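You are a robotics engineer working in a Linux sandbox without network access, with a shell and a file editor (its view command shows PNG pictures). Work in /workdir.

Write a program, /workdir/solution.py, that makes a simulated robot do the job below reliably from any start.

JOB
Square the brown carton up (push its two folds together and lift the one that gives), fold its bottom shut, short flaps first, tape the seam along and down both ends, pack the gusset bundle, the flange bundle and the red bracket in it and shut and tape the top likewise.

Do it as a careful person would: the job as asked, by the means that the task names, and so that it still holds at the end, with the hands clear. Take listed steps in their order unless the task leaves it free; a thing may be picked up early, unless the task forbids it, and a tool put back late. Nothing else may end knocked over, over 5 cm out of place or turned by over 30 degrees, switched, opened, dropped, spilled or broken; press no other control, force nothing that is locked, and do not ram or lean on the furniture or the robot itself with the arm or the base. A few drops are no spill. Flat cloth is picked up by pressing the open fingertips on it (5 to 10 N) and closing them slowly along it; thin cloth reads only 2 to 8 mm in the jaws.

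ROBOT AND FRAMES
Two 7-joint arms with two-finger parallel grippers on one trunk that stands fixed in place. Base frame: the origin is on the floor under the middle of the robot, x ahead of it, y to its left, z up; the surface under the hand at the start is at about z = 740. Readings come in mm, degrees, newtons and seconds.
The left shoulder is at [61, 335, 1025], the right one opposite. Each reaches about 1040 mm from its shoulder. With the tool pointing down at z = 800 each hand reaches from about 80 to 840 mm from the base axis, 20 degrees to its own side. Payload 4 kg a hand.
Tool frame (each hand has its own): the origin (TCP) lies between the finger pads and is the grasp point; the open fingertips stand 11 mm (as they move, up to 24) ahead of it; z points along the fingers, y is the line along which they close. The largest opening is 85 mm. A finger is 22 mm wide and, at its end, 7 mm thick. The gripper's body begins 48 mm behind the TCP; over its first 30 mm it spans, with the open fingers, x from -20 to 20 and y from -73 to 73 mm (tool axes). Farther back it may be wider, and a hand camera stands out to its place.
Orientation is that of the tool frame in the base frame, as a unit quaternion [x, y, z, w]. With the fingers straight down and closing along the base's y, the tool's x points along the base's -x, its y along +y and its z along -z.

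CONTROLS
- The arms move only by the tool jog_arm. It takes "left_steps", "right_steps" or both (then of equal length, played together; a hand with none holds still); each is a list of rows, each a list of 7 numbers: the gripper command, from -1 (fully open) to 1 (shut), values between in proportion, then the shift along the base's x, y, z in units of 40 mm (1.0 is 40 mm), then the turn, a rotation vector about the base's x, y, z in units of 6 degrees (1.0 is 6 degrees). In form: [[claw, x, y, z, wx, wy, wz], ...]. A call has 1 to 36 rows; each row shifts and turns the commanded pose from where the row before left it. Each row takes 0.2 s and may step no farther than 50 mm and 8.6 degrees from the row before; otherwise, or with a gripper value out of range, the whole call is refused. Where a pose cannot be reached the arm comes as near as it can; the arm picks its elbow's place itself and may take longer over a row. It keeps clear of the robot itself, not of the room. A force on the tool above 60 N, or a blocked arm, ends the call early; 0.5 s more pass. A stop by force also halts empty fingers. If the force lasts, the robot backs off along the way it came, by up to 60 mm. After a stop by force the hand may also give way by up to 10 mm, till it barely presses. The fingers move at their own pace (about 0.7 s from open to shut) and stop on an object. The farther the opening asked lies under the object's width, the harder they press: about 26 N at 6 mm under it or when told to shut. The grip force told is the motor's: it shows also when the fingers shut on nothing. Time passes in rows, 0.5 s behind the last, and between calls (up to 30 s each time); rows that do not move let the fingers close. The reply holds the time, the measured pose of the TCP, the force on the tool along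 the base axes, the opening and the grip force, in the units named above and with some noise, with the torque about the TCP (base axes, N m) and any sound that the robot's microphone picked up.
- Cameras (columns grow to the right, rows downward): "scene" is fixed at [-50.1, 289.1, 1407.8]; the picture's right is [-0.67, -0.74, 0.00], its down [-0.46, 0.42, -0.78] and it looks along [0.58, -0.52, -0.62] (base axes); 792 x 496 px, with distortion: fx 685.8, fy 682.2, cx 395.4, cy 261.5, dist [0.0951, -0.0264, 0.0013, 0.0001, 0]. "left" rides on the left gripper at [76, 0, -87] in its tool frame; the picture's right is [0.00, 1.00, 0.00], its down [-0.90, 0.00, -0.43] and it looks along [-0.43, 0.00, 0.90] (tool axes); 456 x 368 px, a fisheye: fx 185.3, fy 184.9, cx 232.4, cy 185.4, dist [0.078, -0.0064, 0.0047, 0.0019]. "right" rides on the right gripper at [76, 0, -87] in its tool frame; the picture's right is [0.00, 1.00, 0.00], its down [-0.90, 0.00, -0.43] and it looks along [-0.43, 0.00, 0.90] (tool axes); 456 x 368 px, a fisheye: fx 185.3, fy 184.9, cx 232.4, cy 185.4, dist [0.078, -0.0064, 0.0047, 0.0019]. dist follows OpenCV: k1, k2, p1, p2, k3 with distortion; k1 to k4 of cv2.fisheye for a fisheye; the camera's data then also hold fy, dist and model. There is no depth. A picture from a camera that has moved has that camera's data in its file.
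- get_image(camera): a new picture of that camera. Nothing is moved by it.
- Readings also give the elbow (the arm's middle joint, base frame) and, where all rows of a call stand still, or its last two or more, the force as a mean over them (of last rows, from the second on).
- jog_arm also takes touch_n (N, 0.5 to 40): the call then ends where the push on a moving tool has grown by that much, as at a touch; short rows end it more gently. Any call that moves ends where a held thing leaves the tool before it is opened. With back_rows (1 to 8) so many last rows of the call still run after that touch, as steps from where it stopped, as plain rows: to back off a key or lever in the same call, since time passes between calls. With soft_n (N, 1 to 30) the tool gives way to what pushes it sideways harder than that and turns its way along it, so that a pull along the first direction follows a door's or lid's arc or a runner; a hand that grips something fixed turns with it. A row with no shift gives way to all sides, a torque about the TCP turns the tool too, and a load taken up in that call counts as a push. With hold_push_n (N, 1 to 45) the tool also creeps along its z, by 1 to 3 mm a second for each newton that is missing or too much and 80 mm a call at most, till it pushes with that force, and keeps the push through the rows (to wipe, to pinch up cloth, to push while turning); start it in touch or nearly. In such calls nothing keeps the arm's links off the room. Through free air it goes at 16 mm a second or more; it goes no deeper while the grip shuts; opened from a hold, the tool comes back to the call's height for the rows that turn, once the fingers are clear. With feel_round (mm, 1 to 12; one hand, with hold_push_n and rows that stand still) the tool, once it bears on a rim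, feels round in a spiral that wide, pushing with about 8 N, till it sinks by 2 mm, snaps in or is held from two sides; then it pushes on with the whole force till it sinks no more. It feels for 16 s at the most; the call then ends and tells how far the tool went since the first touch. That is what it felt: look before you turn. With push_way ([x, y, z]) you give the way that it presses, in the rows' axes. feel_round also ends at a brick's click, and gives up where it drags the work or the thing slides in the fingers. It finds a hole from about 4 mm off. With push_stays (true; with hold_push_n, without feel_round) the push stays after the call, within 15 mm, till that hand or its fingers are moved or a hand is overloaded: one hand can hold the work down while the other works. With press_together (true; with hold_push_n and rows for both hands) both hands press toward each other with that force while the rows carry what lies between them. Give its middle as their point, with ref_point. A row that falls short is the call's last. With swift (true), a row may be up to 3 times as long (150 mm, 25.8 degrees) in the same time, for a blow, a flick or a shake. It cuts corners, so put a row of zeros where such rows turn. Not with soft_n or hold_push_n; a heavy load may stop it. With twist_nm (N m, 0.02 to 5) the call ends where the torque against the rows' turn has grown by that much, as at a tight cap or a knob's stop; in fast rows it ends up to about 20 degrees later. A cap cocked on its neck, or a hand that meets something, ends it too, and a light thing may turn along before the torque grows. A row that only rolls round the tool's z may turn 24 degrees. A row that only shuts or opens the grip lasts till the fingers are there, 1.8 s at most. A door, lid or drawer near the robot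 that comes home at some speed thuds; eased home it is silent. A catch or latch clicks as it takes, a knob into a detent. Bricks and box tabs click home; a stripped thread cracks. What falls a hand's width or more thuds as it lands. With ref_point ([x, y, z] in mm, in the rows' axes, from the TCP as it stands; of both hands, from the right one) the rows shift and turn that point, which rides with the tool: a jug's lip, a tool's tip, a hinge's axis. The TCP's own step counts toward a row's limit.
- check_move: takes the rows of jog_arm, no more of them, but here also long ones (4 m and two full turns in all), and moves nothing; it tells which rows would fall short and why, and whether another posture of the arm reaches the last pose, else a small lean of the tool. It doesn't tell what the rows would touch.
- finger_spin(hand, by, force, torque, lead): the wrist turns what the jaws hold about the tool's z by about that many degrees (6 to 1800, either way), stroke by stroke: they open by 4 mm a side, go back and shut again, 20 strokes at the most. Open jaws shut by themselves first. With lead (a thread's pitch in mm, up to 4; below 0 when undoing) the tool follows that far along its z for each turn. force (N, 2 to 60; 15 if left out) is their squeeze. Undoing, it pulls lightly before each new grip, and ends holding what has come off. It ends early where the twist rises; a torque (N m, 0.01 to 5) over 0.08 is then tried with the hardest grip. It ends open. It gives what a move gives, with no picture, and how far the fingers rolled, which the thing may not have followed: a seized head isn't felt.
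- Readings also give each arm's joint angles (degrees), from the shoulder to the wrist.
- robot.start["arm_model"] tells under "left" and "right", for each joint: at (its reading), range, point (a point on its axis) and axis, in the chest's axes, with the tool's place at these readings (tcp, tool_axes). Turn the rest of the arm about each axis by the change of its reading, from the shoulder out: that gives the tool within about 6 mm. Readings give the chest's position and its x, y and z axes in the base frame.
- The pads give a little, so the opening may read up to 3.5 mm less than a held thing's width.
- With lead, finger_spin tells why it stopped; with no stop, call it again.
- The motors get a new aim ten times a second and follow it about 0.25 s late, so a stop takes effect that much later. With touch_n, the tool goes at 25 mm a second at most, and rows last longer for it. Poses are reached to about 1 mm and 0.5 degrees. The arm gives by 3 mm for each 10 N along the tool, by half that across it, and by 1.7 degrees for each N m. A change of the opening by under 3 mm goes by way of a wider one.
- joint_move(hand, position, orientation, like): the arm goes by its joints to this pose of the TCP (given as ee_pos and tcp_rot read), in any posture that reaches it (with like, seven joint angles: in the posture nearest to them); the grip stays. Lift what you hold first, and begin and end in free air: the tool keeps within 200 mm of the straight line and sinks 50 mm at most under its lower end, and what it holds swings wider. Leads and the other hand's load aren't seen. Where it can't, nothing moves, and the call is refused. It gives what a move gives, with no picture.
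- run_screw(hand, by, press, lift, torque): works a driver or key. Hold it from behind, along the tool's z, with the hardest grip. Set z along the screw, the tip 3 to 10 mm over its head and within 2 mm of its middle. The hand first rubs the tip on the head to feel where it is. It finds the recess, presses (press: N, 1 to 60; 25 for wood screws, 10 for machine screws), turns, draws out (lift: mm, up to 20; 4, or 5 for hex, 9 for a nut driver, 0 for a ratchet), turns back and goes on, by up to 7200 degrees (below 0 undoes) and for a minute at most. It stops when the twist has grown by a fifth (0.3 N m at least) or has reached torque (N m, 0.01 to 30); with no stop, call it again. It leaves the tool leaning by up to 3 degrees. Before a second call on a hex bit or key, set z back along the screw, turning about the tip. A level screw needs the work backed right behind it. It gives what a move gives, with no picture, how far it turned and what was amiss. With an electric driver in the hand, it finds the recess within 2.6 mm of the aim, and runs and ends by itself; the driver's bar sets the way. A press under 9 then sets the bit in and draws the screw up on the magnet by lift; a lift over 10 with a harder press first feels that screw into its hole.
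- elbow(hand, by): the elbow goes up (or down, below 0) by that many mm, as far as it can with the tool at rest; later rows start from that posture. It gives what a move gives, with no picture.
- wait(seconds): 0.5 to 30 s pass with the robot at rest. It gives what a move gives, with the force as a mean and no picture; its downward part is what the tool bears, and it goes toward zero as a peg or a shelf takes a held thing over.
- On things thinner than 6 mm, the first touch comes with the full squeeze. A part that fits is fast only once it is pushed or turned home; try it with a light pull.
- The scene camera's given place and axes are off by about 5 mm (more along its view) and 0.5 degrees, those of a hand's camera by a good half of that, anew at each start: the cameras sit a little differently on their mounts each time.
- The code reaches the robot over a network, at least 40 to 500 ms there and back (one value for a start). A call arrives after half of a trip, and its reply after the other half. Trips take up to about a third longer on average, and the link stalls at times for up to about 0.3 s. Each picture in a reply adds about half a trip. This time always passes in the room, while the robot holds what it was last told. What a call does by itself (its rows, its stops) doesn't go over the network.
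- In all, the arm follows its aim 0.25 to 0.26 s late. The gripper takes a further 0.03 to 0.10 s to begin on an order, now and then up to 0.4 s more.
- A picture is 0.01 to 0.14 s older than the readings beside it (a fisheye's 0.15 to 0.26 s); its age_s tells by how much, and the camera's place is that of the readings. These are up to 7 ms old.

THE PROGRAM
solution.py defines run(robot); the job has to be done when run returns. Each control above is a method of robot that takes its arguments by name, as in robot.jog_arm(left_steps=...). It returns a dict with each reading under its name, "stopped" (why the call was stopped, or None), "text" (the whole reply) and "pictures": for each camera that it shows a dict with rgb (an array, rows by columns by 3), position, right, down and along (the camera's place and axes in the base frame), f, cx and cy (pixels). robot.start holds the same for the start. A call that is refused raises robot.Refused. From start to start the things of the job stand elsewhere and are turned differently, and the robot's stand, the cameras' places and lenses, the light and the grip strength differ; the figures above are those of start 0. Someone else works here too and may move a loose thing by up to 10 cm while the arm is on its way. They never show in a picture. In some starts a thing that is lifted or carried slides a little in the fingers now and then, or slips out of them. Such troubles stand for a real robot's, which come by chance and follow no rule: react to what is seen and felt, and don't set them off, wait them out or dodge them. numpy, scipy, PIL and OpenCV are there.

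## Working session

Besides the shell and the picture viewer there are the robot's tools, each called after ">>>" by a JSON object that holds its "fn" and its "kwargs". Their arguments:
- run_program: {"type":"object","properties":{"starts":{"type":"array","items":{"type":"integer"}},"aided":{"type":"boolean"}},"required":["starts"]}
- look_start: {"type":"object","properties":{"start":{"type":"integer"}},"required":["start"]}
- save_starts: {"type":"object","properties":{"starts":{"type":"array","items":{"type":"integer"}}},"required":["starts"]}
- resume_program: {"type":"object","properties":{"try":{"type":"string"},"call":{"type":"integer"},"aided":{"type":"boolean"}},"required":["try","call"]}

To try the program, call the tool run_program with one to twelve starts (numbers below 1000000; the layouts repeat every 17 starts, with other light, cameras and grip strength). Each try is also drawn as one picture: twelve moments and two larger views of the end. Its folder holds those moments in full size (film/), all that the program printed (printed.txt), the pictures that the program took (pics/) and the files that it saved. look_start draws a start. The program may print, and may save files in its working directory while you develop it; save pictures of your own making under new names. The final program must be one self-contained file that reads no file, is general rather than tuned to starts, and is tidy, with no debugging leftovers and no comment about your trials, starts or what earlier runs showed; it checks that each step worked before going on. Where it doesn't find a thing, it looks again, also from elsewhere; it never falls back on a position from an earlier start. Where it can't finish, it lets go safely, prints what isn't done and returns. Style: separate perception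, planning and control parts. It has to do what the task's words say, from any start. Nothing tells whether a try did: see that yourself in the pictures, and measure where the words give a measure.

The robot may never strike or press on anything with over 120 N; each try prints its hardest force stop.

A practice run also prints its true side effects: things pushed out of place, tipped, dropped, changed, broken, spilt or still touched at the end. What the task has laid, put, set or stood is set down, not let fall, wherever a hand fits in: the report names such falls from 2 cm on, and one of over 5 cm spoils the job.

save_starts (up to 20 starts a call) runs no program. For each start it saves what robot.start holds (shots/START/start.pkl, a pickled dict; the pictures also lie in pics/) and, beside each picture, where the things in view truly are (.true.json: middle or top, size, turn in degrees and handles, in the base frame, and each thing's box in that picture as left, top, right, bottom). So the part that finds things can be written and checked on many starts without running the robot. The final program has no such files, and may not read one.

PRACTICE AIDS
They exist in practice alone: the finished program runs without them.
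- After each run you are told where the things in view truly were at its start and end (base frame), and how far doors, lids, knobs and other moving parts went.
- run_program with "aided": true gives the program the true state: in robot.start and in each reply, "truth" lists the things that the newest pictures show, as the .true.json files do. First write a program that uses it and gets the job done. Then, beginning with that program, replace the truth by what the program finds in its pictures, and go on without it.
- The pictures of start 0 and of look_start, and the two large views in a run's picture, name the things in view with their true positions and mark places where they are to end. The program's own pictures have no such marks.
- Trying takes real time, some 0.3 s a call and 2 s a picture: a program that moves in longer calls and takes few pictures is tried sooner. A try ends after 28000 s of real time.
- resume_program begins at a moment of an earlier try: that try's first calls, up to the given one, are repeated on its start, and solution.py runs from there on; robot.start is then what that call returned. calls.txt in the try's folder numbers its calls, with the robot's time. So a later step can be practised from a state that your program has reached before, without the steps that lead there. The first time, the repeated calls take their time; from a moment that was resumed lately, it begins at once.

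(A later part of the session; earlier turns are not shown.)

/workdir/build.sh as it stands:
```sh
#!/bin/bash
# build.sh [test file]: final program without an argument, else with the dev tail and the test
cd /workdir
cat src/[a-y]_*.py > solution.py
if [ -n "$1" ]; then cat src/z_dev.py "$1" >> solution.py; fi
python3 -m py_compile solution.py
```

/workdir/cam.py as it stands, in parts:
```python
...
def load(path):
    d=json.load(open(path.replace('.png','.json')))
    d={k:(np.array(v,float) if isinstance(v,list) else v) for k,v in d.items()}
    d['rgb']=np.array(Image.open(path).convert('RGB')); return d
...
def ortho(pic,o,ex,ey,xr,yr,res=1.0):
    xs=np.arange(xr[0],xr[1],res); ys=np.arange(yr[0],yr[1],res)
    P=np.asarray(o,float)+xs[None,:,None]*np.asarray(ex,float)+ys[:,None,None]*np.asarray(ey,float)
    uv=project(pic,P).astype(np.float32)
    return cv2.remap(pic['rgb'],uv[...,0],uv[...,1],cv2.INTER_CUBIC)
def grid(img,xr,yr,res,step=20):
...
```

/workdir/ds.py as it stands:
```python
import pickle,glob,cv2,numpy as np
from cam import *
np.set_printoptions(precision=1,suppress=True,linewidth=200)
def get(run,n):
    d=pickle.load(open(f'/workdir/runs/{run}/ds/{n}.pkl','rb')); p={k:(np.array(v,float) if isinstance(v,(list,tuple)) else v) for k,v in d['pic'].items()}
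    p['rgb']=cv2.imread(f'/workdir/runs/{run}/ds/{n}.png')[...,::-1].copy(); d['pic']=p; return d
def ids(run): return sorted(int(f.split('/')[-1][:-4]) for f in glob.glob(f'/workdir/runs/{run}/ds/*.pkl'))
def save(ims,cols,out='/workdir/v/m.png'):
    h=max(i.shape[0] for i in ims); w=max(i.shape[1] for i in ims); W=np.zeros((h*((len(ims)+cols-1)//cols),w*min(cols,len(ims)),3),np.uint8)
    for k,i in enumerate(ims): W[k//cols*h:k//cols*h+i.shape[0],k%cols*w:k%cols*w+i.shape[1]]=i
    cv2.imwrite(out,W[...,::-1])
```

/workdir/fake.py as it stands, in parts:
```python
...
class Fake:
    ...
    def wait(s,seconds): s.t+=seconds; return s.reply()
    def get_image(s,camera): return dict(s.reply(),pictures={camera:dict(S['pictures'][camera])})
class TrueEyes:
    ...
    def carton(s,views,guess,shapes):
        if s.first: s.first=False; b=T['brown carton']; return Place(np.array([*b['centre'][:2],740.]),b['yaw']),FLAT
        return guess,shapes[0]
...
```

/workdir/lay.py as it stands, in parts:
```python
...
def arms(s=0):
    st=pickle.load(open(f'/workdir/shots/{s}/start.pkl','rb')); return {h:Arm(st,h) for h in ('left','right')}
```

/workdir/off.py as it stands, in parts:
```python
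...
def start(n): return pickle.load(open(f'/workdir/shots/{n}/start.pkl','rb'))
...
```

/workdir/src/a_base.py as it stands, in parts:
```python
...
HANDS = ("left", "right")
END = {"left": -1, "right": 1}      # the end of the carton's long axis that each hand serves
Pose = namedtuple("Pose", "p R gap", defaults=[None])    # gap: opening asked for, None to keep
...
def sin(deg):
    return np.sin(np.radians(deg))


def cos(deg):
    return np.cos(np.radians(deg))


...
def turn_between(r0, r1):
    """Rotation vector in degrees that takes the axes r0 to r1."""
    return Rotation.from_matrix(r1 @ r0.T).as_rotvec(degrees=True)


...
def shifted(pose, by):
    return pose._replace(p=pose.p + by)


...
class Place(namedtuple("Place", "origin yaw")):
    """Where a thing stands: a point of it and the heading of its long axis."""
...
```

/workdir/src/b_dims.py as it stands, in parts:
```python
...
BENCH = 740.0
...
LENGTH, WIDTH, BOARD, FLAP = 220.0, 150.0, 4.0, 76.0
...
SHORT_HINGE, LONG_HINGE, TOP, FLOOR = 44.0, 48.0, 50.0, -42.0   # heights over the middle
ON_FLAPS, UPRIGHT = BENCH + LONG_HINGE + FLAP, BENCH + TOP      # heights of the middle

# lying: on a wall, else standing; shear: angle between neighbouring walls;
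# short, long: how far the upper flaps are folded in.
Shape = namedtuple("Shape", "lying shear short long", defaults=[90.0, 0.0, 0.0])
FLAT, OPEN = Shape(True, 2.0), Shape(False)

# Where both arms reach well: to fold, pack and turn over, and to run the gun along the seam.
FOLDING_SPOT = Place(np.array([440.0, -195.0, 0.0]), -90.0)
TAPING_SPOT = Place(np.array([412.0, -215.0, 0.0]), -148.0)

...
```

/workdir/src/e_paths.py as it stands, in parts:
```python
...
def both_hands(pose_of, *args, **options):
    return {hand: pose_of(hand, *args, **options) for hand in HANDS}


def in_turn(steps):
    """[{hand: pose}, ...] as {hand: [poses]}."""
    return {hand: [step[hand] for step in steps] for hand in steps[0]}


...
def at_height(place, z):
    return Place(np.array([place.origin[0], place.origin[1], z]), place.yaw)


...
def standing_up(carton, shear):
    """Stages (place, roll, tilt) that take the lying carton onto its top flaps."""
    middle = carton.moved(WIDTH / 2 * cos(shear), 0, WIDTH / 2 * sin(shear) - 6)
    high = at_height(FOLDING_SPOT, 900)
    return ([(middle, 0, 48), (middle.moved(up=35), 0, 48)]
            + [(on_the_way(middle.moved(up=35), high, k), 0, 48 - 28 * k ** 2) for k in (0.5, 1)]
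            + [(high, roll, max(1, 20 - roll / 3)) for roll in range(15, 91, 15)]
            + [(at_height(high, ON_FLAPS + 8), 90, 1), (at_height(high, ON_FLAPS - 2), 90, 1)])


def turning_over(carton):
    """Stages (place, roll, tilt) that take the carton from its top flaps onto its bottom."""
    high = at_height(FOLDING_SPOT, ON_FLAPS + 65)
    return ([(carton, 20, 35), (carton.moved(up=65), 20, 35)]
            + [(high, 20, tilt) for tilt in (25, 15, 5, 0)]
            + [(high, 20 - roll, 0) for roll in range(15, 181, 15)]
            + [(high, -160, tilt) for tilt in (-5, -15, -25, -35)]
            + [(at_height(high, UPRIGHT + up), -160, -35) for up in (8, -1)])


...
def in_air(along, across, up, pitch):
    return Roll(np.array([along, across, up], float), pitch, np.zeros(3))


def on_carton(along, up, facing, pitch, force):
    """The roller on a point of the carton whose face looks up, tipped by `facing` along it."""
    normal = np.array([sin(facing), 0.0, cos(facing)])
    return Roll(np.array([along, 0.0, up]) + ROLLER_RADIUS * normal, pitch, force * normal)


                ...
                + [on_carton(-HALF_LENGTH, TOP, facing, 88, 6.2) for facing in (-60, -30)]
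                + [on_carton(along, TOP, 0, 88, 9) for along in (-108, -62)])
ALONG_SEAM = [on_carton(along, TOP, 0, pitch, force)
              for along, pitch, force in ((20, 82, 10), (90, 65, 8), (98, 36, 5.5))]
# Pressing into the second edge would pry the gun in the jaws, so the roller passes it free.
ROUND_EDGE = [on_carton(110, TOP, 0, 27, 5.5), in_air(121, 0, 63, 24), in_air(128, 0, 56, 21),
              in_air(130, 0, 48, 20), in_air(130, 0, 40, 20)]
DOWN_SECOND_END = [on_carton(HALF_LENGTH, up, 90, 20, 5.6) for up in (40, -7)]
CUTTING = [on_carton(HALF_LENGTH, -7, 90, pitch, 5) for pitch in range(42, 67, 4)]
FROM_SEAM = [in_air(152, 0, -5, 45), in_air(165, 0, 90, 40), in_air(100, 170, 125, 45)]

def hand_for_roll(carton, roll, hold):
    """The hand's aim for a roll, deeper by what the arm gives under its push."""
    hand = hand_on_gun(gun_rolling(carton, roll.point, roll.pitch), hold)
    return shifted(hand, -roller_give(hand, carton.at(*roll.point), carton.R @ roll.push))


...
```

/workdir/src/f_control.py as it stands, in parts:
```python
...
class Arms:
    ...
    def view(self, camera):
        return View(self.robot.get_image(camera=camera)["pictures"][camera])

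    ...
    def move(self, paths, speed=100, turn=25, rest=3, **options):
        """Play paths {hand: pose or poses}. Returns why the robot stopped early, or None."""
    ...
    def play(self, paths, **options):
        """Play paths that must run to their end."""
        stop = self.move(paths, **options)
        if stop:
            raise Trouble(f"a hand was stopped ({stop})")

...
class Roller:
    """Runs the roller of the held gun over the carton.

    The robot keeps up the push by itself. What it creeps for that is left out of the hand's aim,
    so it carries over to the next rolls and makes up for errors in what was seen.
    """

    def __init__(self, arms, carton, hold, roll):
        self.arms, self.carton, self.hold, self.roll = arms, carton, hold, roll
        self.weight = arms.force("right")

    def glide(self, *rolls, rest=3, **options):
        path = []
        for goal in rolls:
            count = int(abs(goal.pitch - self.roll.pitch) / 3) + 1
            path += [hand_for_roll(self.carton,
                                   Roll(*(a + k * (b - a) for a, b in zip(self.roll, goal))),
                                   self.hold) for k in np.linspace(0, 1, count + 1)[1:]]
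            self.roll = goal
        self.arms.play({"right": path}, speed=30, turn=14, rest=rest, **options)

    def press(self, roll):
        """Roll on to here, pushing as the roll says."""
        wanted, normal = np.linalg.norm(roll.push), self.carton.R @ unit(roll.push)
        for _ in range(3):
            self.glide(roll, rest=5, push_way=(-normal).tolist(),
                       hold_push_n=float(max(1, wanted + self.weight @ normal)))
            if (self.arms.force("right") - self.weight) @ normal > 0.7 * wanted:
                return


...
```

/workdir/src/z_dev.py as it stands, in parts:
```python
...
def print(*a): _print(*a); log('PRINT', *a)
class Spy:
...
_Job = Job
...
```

```bash
cd /workdir; sed -n 188,195p runs/055_start0/calls.txt | cut -c1-200; ls runs/055_start0/pics | wc -l; cat > /tmp/t1.py <<'E'
def run(robot):
    spy = Spy(robot, 191); job = _Job(spy); spy.job = job; job.eyes = TrueEyes(spy); arms = job.arms
    aim, T, state = pickle.load(open('/workdir/runs/055_start0/st/191.pkl', 'rb'))
    arms.aim = {h: Pose(*a) for h, a in aim.items()}
    for k, (t, v) in state.items(): setattr(job, k, globals()[t](*v) if t else v)
    stages = turning_over(job.carton)
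    way = [both_hands(clamp_from_side, s[0], 105, *s[1:]) for s in stages[1:-1]]
    def show():
        r = spy.get_image(camera='scene')
        for t in r['truth']:
            if t['name'] in ('brown carton', 'brown carton left wall', 'brown carton right wall'): print(t['name'], t['centre'], t.get('yaw'), t.get('tilt'))
    for i in range(3):
        stop = arms.move(in_turn(way), turn=28)
        print(stop, arms.reading['text'][:300]); show(); arms.view('left'); arms.view('right')
        if not stop: break
        k = int(np.argmin([np.linalg.norm(turn_between(arms.aim['left'].R, w['left'].R)) + np.linalg.norm(arms.aim['left'].p - w['left'].p) for w in way]))
        along = job.carton.along
        arms.move({h: shifted(arms.aim[h], -END[h] * along * 7) for h in HANDS}, speed=30); show()
        way = way[k:]
E
./build.sh /tmp/t1.py
```

```text
188 518.7 s get_image
189 520.3 s jog_arm
190 526.2 s jog_arm
191 529.0 s jog_arm
192 530.2 s jog_arm
193 532.1 s jog_arm
194 534.2 s jog_arm
195 535.9 s jog_arm
136
```

>>> {"fn": "resume_program", "kwargs": {"try": "055_start0", "call": 191, "aided": true}}

```text
start 0: the program ran to its end; ended at 548 s after 11 calls; force stops 0; side effects: pc carton right is still touched; pc carton left is still touched; picture: runs/056_start0/film.png
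truly, at the start (base frame, mm): brown carton middle [462.0, -197.0, 742.0], turned -69.0 degrees; gusset bundle middle [494.0, 88.0, 754.0], turned -97.0 degrees; brown carton inside top [423.0, -212.0, 818.0], turned -69.0 degrees; flange bundle middle [588.0, 76.0, 757.0], turned -97.0 degrees; red bracket middle [682.0, 63.0, 763.0], turned -97.0 degrees; brown carton back wall middle [516.0, -337.0, 751.0], turned to 178.0 degrees (shut 90.0, open 0.0); green goods tray middle [588.0, 76.0, 745.0], turned -97.0 degrees; brown carton back bottom flap middle [436.0, -368.0, 751.0], turned to 0.0 degrees (shut 90.0, open 0.0); brown carton left wall middle [449.0, -164.0, 748.0], turned to 2.0 degrees (shut 90.0, open 0.0); brown carton front bottom flap middle [382.0, -228.0, 742.0], turned to 0.0 degrees (shut 90.0, open 0.0); brown carton back top flap middle [597.0, -306.0, 751.0], turned to 0.0 degrees (shut 90.0, open 0.0); brown carton left bottom flap middle [372.0, -194.0, 748.0], turned to 0.0 degrees (shut 90.0, open 0.0); brown carton front top flap middle [542.0, -166.0, 742.0], turned to 0.0 degrees (shut 90.0, open 0.0); brown carton left top flap middle [526.0, -135.0, 748.0], turned to 0.0 degrees (shut 90.0, open 0.0); carton leaflet middle [795.0, -274.0, 873.0], turned -86.0 degrees
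truly, at the end (base frame, mm): brown carton middle [521.0, -190.0, 829.0], turned -87.0 degrees; gusset bundle middle [494.0, 88.0, 754.0], turned -97.0 degrees; flange bundle middle [588.0, 76.0, 757.0], turned -97.0 degrees; brown carton right wall middle [450.0, -308.0, 831.0], turned to 88.4 degrees (shut 90.0, open 0.0); brown carton left wall middle [438.0, -84.0, 827.0], turned to 88.4 degrees (shut 90.0, open 0.0); brown carton right bottom flap middle [447.0, -270.0, 788.0], turned to 92.9 degrees (shut 90.0, open 0.0); brown carton left bottom flap middle [441.0, -123.0, 787.0], turned to 95.2 degrees (shut 90.0, open 0.0); brown carton left top flap middle [438.0, -83.0, 909.0], turned to -0.0 degrees (shut 90.0, open 0.0); brown carton right top flap middle [450.0, -306.0, 914.0], turned to -0.0 degrees (shut 90.0, open 0.0); brown carton front bottom flap middle [482.0, -193.0, 781.0], turned to 90.5 degrees (shut 90.0, open 0.0); brown carton back bottom flap middle [405.0, -201.0, 782.0], turned to 90.3 degrees (shut 90.0, open 0.0); brown carton back wall middle [367.0, -202.0, 830.0], turned to 91.6 degrees (shut 90.0, open 0.0); brown carton front top flap middle [521.0, -188.0, 915.0], turned to 0.1 degrees (shut 90.0, open 0.0); brown carton back top flap middle [368.0, -200.0, 916.0], turned to 0.6 degrees (shut 90.0, open 0.0); green goods tray middle [588.0, 76.0, 745.0], turned -97.0 degrees; carton leaflet middle [795.0, -274.0, 873.0], turned -86.0 degrees
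truly, parts that move: brown carton back wall turns from 90 (shut) to 0 (open) degrees: 178 at the start, 45 to 178 on the way, 91.6 at the end; brown carton back bottom flap turns from 90 (shut) to 0 (open) degrees: 0 at the start, 0 to 90.6 on the way, 90.3 at the end; brown carton left wall turns from 90 (shut) to 0 (open) degrees: 2 at the start, 2 to 135 on the way, 88.4 at the end; brown carton front bottom flap turns from 90 (shut) to 0 (open) degrees: 0 at the start, 0 to 90.6 on the way, 90.5 at the end; brown carton back top flap turns from 90 (shut) to 0 (open) degrees: 0 at the start, 0 to 2.1 on the way, 0.6 at the end; brown carton left bottom flap turns from 90 (shut) to 0 (open) degrees: 0 at the start, 0 to 159.7 on the way, 95.2 at the end; brown carton front top flap turns from 90 (shut) to 0 (open) degrees: 0 at the start, -0.6 to 2 on the way, 0.1 at the end; brown carton left top flap turns from 90 (shut) to 0 (open) degrees: 0 at the start, 0 to 0 on the way, -0 at the end
stopped in row 4 (left hand): the held thing left the tool; the commanded pose is now the measured one t: 530.5
left_ee_pos: [439.1, -60.5, 914.2]
left_tcp_rot: [0.552, 0.683, -0.427, 0.218]
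left_force: [0.2, 1.7, 0.4]
left_torque: [0.18, -0.04, 0.08]
left_opening: 55.3
left_gripper_force: 0.7
left_joint angles: [10.3, 41.9, -10.5, 104.2, -69.5, 54.7, -66.4]
left_elbow: [336.2, 285.7, 1337.4]
right_e
brown carton [366.0, -198.0, 866.0] -87.0 87
brown carton left wall [437.0, -84.0, 872.0] None None
brown carton right wall [449.0, -307.0, 867.0] None None
brown carton [365.0, -197.0, 870.0] -88.0 89
brown carton left wall [437.0, -84.0, 873.0] None None
brown carton right wall [447.0, -308.0, 869.0] None None
None t: 547.0
left_ee_pos: [447.3, -61.7, 807.8]
left_tcp_rot: [0.677, -0.559, 0.211, 0.429]
left_force: [-0.4, 11.3, 0.1]
left_mean force: [-0.42, 11.59, -0.48]
left_torque: [0.04, -0.01, -0.12]
left_opening: 56.2
left_gripper_force: 1.8
left_joint angles: [15.8, 55.3, -2.0, 101.8, -78.2, 57.2, 128.4]
l
brown carton [521.0, -190.0, 829.0] -87.0 90
brown carton right wall [450.0, -308.0, 831.0] None None
brown carton left wall [438.0, -84.0, 827.0] None None
```

```bash
cd /workdir; cp -r src /tmp/src_055; python3 - <<'E'
import re
def sub(f, a, b, n=1):
    s=open(f).read(); assert s.count(a)>=1, (f,a); open(f,'w').write(s.replace(a,b) if n==0 else s.replace(a,b,n))
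f='src/b_dims.py'
sub(f,'''ON_FLAPS, UPRIGHT = BENCH + LONG_HINGE + FLAP, BENCH + TOP      # heights of the middle

# lying: on a wall, else standing; shear: angle between neighbouring walls;
# short, long: how far the upper flaps are folded in.
Shape = namedtuple("Shape", "lying shear short long", defaults=[90.0, 0.0, 0.0])
FLAT, OPEN = Shape(True, 2.0), Shape(False)
''','''# Its three stances, each named by the height of its Place.
LYING, INVERTED, UPRIGHT = BENCH, BENCH + LONG_HINGE + FLAP, BENCH + TOP

# shear: the angle between neighbouring walls; short, long: how far the flaps are folded in,
# those of the top once it is upright and before that those of the bottom.
Shape = namedtuple("Shape", "stance shear short long", defaults=[90.0, 0.0, 0.0])
FLAT = Shape(LYING, 2.0)
''')
sub(f,'Place(np.array([412.0, -215.0, 0.0]), -148.0)','Place(np.array([425.0, -222.0, 0.0]), -141.0)')
f='src/e_paths.py'
sub(f,'''[(at_height(high, ON_FLAPS + 8), 90, 1), (at_height(high, ON_FLAPS - 2), 90, 1)])''','''[(at_height(high, INVERTED + up), 90, 1) for up in (20, -15)])''')
sub(f,'ON_FLAPS + 65','INVERTED + 65')
sub(f,'for up in (8, -1)])','for up in (20, -22)])')
sub(f,'''                + [on_carton(along, TOP, 0, 88, 9) for along in (-108, -62)])
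ALONG_SEAM = [on_carton(along, TOP, 0, pitch, force)
              for along, pitch, force in ((20, 82, 10), (90, 65, 8), (98, 36, 5.5))]
# Pressing into the second edge would pry the gun in the jaws, so the roller passes it free.
ROUND_EDGE = [on_carton(110, TOP, 0, 27, 5.5), in_air(121, 0, 63, 24), in_air(128, 0, 56, 21),
              in_air(130, 0, 48, 20), in_air(130, 0, 40, 20)]
''','''                + [on_carton(along, TOP, 0, 88, 7.5) for along in (-108, -62)])
ALONG_SEAM = [on_carton(along, TOP, 0, pitch, 8)
              for along, pitch in ((-62, 88), (20, 85), (106, 75))]
# Pressing with the handle low would pry the gun in the jaws, so the roller passes the second
# edge lightly.
TO_EDGE = [on_carton(106, TOP, 0, 65, 3), on_carton(108, TOP, 0, 30, 2)]
ROUND_EDGE = [on_carton(112, TOP, 0, 27, 2), in_air(121, 0, 63, 24), in_air(128, 0, 56, 21),
              in_air(130, 0, 48, 20), in_air(130, 0, 40, 20)]
''')
sub(f,'in_air(100, 170, 125, 45)]','in_air(140, 150, 90, 40)]')
f='src/f_control.py'
sub(f,'''    def glide(self, *rolls, rest=3, **options):
        path = []
''','''    def glide(self, *rolls, rest=3, **options):
        drift = self.arms.aim["right"].p - hand_for_roll(self.carton, self.roll, self.hold).p
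        path = []
''')
sub(f,'''self.arms.play({"right": path}, speed=30, turn=14, rest=rest, **options)''','''self.arms.play({"right": [shifted(pose, drift) for pose in path]},
                       speed=30, turn=14, rest=rest, **options)''')
sub(f,'''            self.glide(roll, rest=5, push_way=(-normal).tolist(),
                       hold_push_n=float(max(1, wanted + self.weight @ normal)))''','''            self.glide(roll, rest=5, push_way=(-normal).tolist(), hold_push_n=float(wanted))''')
sub(f,'''    The robot keeps up the push by itself. What it creeps for that is left out of the hand's aim,
    so it carries over to the next rolls and makes up for errors in what was seen.''','''    The robot keeps up the push by itself. Each roll goes on from where the last one ended, so
    what the hand creeps for that carries over and makes up for errors in what was seen.''')
E
python3 - <<'E'
import sys; sys.path.insert(0,'/workdir')
from ds import *
import json
for r in ['055_start0','055_start1','055_start7','055_start8','055_start9','055_start14']:
    seen={}
    for n in ids(r):
        d=get(r,n)
        for k in ('red tape gun','gusset bundle','flange bundle','red bracket','green goods tray','carton leaflet'):
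            t=d['truth'].get(k)
            if t and t['centre'][2]<775+110*(k=='carton leaflet'):
                v=(tuple(t['centre'][:2]),t.get('yaw'))
                if k not in seen or np.hypot(*(np.array(seen[k][0])-v[0]))>8: print(r,n,k,v,d['tag'][:30]); seen[k]=v
E
```

```text
055_start0 3 gusset bundle ((494.0, 88.0), -97.0) search<find_carton<square
055_start0 3 flange bundle ((588.0, 76.0), -97.0) search<find_carton<square
055_start0 3 red bracket ((682.0, 63.0), -97.0) search<find_carton<square
055_start0 3 green goods tray ((588.0, 76.0), -97.0) search<find_carton<square
055_start0 6 red tape gun ((535.0, -674.0), 18.0) carton_stayed<reach_carton<squ
055_start0 6 carton leaflet ((795.0, -274.0), -86.0) carton_stayed<reach_carton<squ
055_start0 97 red tape gun ((556.0, -702.0), 32.0) search<take_gun<tape
055_start0 260 gusset bundle ((446.0, -255.0), 0.0) pack
055_start0 279 flange bundle ((423.0, -139.0), -1.0) pack
055_start0 298 red bracket ((423.0, -197.0), 0.0) pack
055_start0 341 gusset bundle ((362.0, -250.0), -57.0) search<take_gun<tape
055_start0 341 flange bundle ((451.0, -166.0), -58.0) search<take_gun<tape
055_start0 341 red bracket ((399.0, -199.0), -58.0) search<take_gun<tape
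055_start1 4 gusset bundle ((311.0, 7.0), -89.0) search<find_carton<square
055_start1 4 flange bundle ((406.0, 8.0), -89.0) search<find_carton<square
055_start1 4 red bracket ((501.0, 9.0), -89.0) search<find_carton<square
055_start1 4 green goods tray ((406.0, 8.0), -89.0) search<find_carton<square
055_start1 4 carton leaflet ((718.0, -213.0), -89.0) search<find_carton<square
055_start1 7 red tape gun ((452.0, -542.0), -12.0) carton_stayed<reach_carton<squ
055_start1 199 gusset bundle ((447.0, -256.0), 0.0) pack
055_start1 218 flange bundle ((422.0, -140.0), 0.0) pack
055_start1 237 red bracket ((422.0, -199.0), 0.0) pack
055_start1 278 gusset bundle ((364.0, -250.0), -57.0) search<take_gun<tape
055_start1 278 flange bundle ((453.0, -165.0), -57.0) search<take_gun<tape
055_start1 278 red bracket ((400.0, -197.0), -58.0) search<take_gun<tape
055_start1 298 red tape gun ((429.0, -589.0), -11.0) search<take_gun<tape
055_start1 348 red tape gun ((275.0, -439.0), -113.0) search<take_gun<tape
055_start7 3 gusset bundle ((508.0, 214.0), -106.0) search<find_carton<square
055_start7 3 flange bundle ((599.0, 189.0), -106.0) search<find_carton<square
055_start7 3 red bracket ((691.0, 163.0), -106.0) search<find_carton<square
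055_start7 3 green goods tray ((599.0, 189.0), -106.0) search<find_carton<square
055_start7 7 red tape gun ((569.0, -507.0), 22.0) carton_stayed<reach_carton<squ
055_start7 7 carton leaflet ((868.0, -243.0), -91.0) carton_stayed<reach_carton<squ
055_start8 4 gusset bundle ((507.0, 219.0), -172.0) search<find_carton<square
055_start8 4 flange bundle ((521.0, 125.0), -172.0) search<find_carton<square
055_start8 4 red bracket ((534.0, 31.0), -172.0) search<find_carton<square
055_start8 4 green goods tray ((521.0, 125.0), -172.0) search<find_carton<square
055_start8 28 red tape gun ((498.0, -612.0), 10.0) carton_stayed<reach_carton<squ
055_start8 47 carton leaflet ((806.0, -333.0), -86.0) carton_stayed<reach_carton<car
055_start8 224 gusset bundle ((447.0, -258.0), -1.0) pack
055_start8 244 flange bundle ((426.0, -141.0), -1.0) pack
055_start8 263 red bracket ((423.0, -198.0), -1.0) pack
055_start8 304 gusset bundle ((363.0, -250.0), -58.0) search<take_gun<tape
055_start8 304 flange bundle ((453.0, -166.0), -56.0) search<take_gun<tape
055_start8 304 red bracket ((400.0, -198.0), -58.0) search<take_gun<tape
055_start9 3 gusset bundle ((365.0, 288.0), -141.0) search<find_carton<square
055_start9 3 flange bundle ((424.0, 215.0), -141.0) search<find_carton<square
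055_start9 3 red bracket ((484.0, 141.0), -141.0) search<find_carton<square
055_start9 3 green goods tray ((424.0, 215.0), -141.0) search<find_carton<square
055_start14 4 red tape gun ((482.0, -471.0), -6.0) search<find_carton<square
055_start14 4 gusset bundle ((370.0, 203.0), -87.0) search<find_carton<square
055_start14 4 flange bundle ((465.0, 207.0), -87.0) search<find_carton<square
055_start14 4 red bracket ((560.0, 212.0), -87.0) search<find_carton<square
055_start14 4 green goods tray ((465.0, 207.0), -87.0) search<find_carton<square
055_start14 25 red tape gun ((480.0, -480.0), -7.0) carton_stayed<reach_carton<car
055_start14 54 carton leaflet ((836.0, -70.0), -83.0) carton_stayed<reach_carton<fol
055_start14 206 gusset bundle ((446.0, -254.0), 0.0) pack
055_start14 225 flange bundle ((423.0, -137.0), -1.0) pack
055_start14 246 red bracket ((424.0, -196.0), 0.0) pack
055_start14 290 gusset bundle ((365.0, -247.0), -56.0) search<take_gun<tape
055_start14 290 flange bundle ((453.0, -161.0), -57.0) search<take_gun<tape
055_start14 290 red bracket ((401.0, -196.0), -57.0) search<take_gun<tape
```

```bash
cd /workdir; cat > /tmp/o1.py <<'E'
import sys; sys.path.insert(0,'/workdir')
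from ds import *
def H(a): return np.array([np.cos(np.radians(a)),np.sin(np.radians(a)),0])
ims=[]
d=get('055_start14',4); b=d['truth']['brown carton']; 
im=ortho(d['pic'],[*b['centre'][:2],752],H(b['yaw']),-H(b['yaw']+90),(-140,290),(-150,150),.5); ims.append(grid(im,(-140,290),(-150,150),.5))
for n,z,xr in ((9,748,(-150,-50)),(10,752,(200,300))):
    e=get('055_start14',n); im=ortho(e['pic'],[*b['centre'][:2],z],H(b['yaw']),-H(b['yaw']+90),xr,(-150,150),.5); ims.append(grid(im,xr,(-150,150),.5))
W=np.hstack(ims)
d=get('055_start14',83); g=d['truth']['red tape gun']; print(g)
im=ortho(d['pic'],[*g['centre'][:2],795],H(g['yaw']),-H(g['yaw']+90),(-170,170),(-80,80),.27); G=grid(im,(-170,170),(-80,80),.27)
save([W,G],1)
E
python3 /tmp/o1.py
```

```text
{'name': 'red tape gun', 'centre': [480.0, -480.0, 769.0], 'size': [307.0, 125.0, 58.0], 'yaw': -7.0, 'tilt': 0, 'foot_top_z': [740.0, 798.0], 'handles': [[385.0, -487.0, 769.0]]}
```

View /workdir/v/m.png

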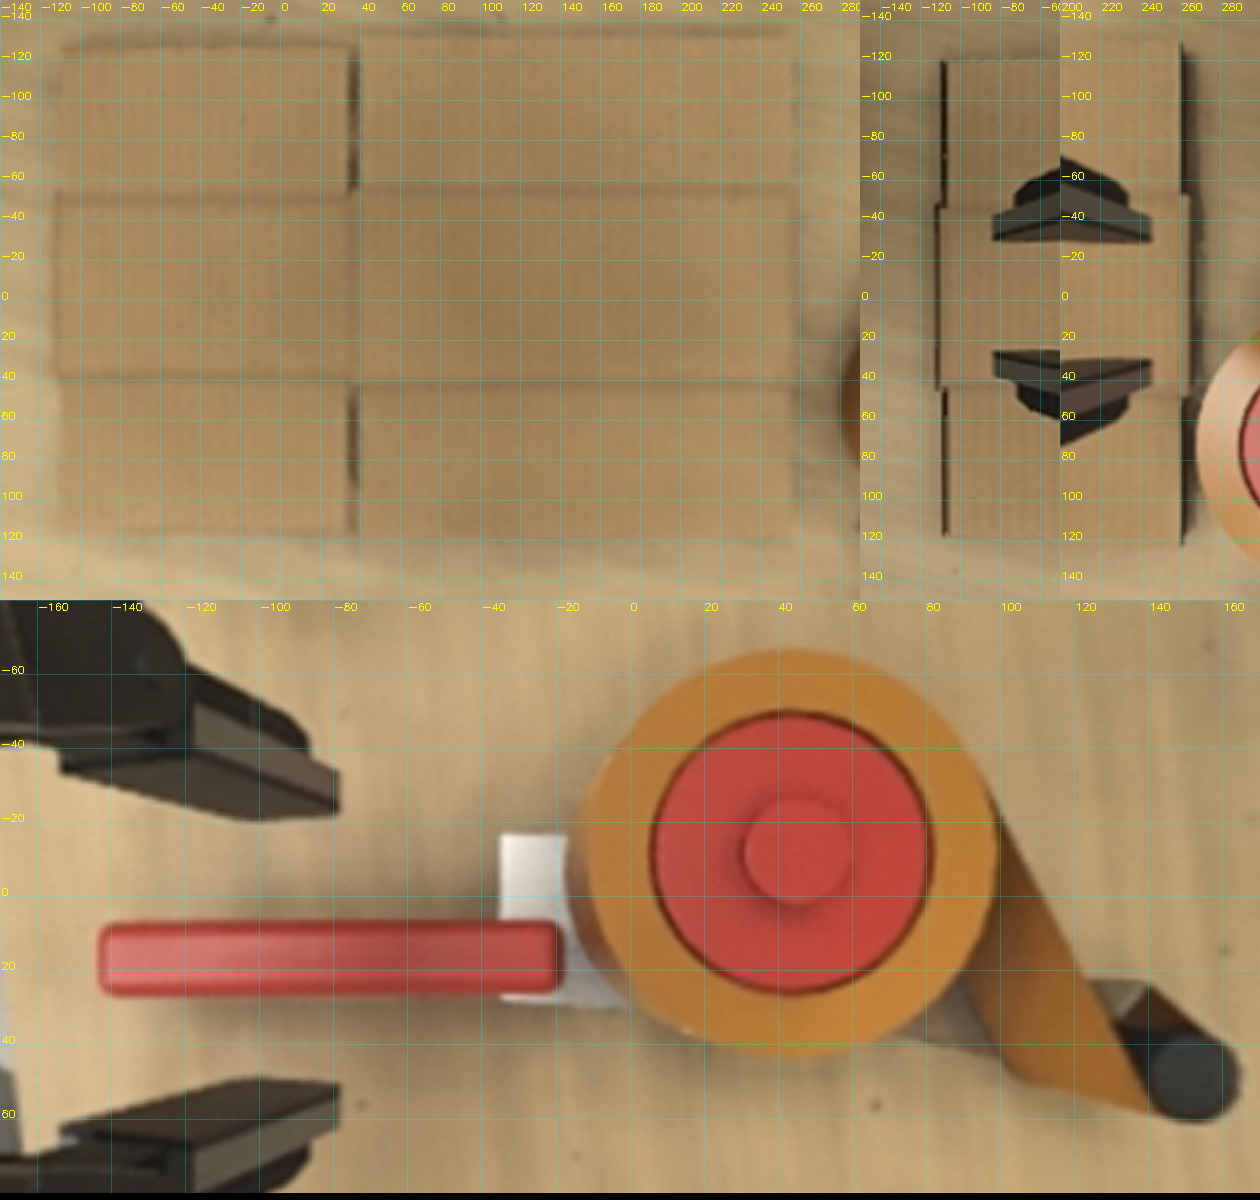

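```bash
cd /workdir; cat > /tmp/o2.py <<'E'
import sys; sys.path.insert(0,'/workdir')
from ds import *
import pickle
ims=[]
for s in range(17):
    st=pickle.load(open(f'shots/{s}/start.pkl','rb')); p=st['pictures']['right']; im=np.array(p['rgb']).copy(); cv2.putText(im,str(s),(2,14),0,.5,(255,255,0),1); ims.append(cv2.resize(im,None,fx=.66,fy=.66,interpolation=cv2.INTER_AREA))
    if s==0: print({k:v for k,v in p.items() if k!='rgb'})
save(ims,6)
E
python3 /tmp/o2.py
```

```text
{'position': array([ 397.4, -265.9, 1133.9]), 'right': array([-0.,  1.,  0.]), 'down': array([ 0.9, -0. ,  0.4]), 'along': array([ 0.4,  0. , -0.9]), 'f': 185.3, 'cx': 232.4, 'cy': 185.4, 'fy': 184.9, 'dist': array([ 0.1, -0. ,  0. ,  0. ]), 'model': 'fisheye', 'age_s': 0.169}
```

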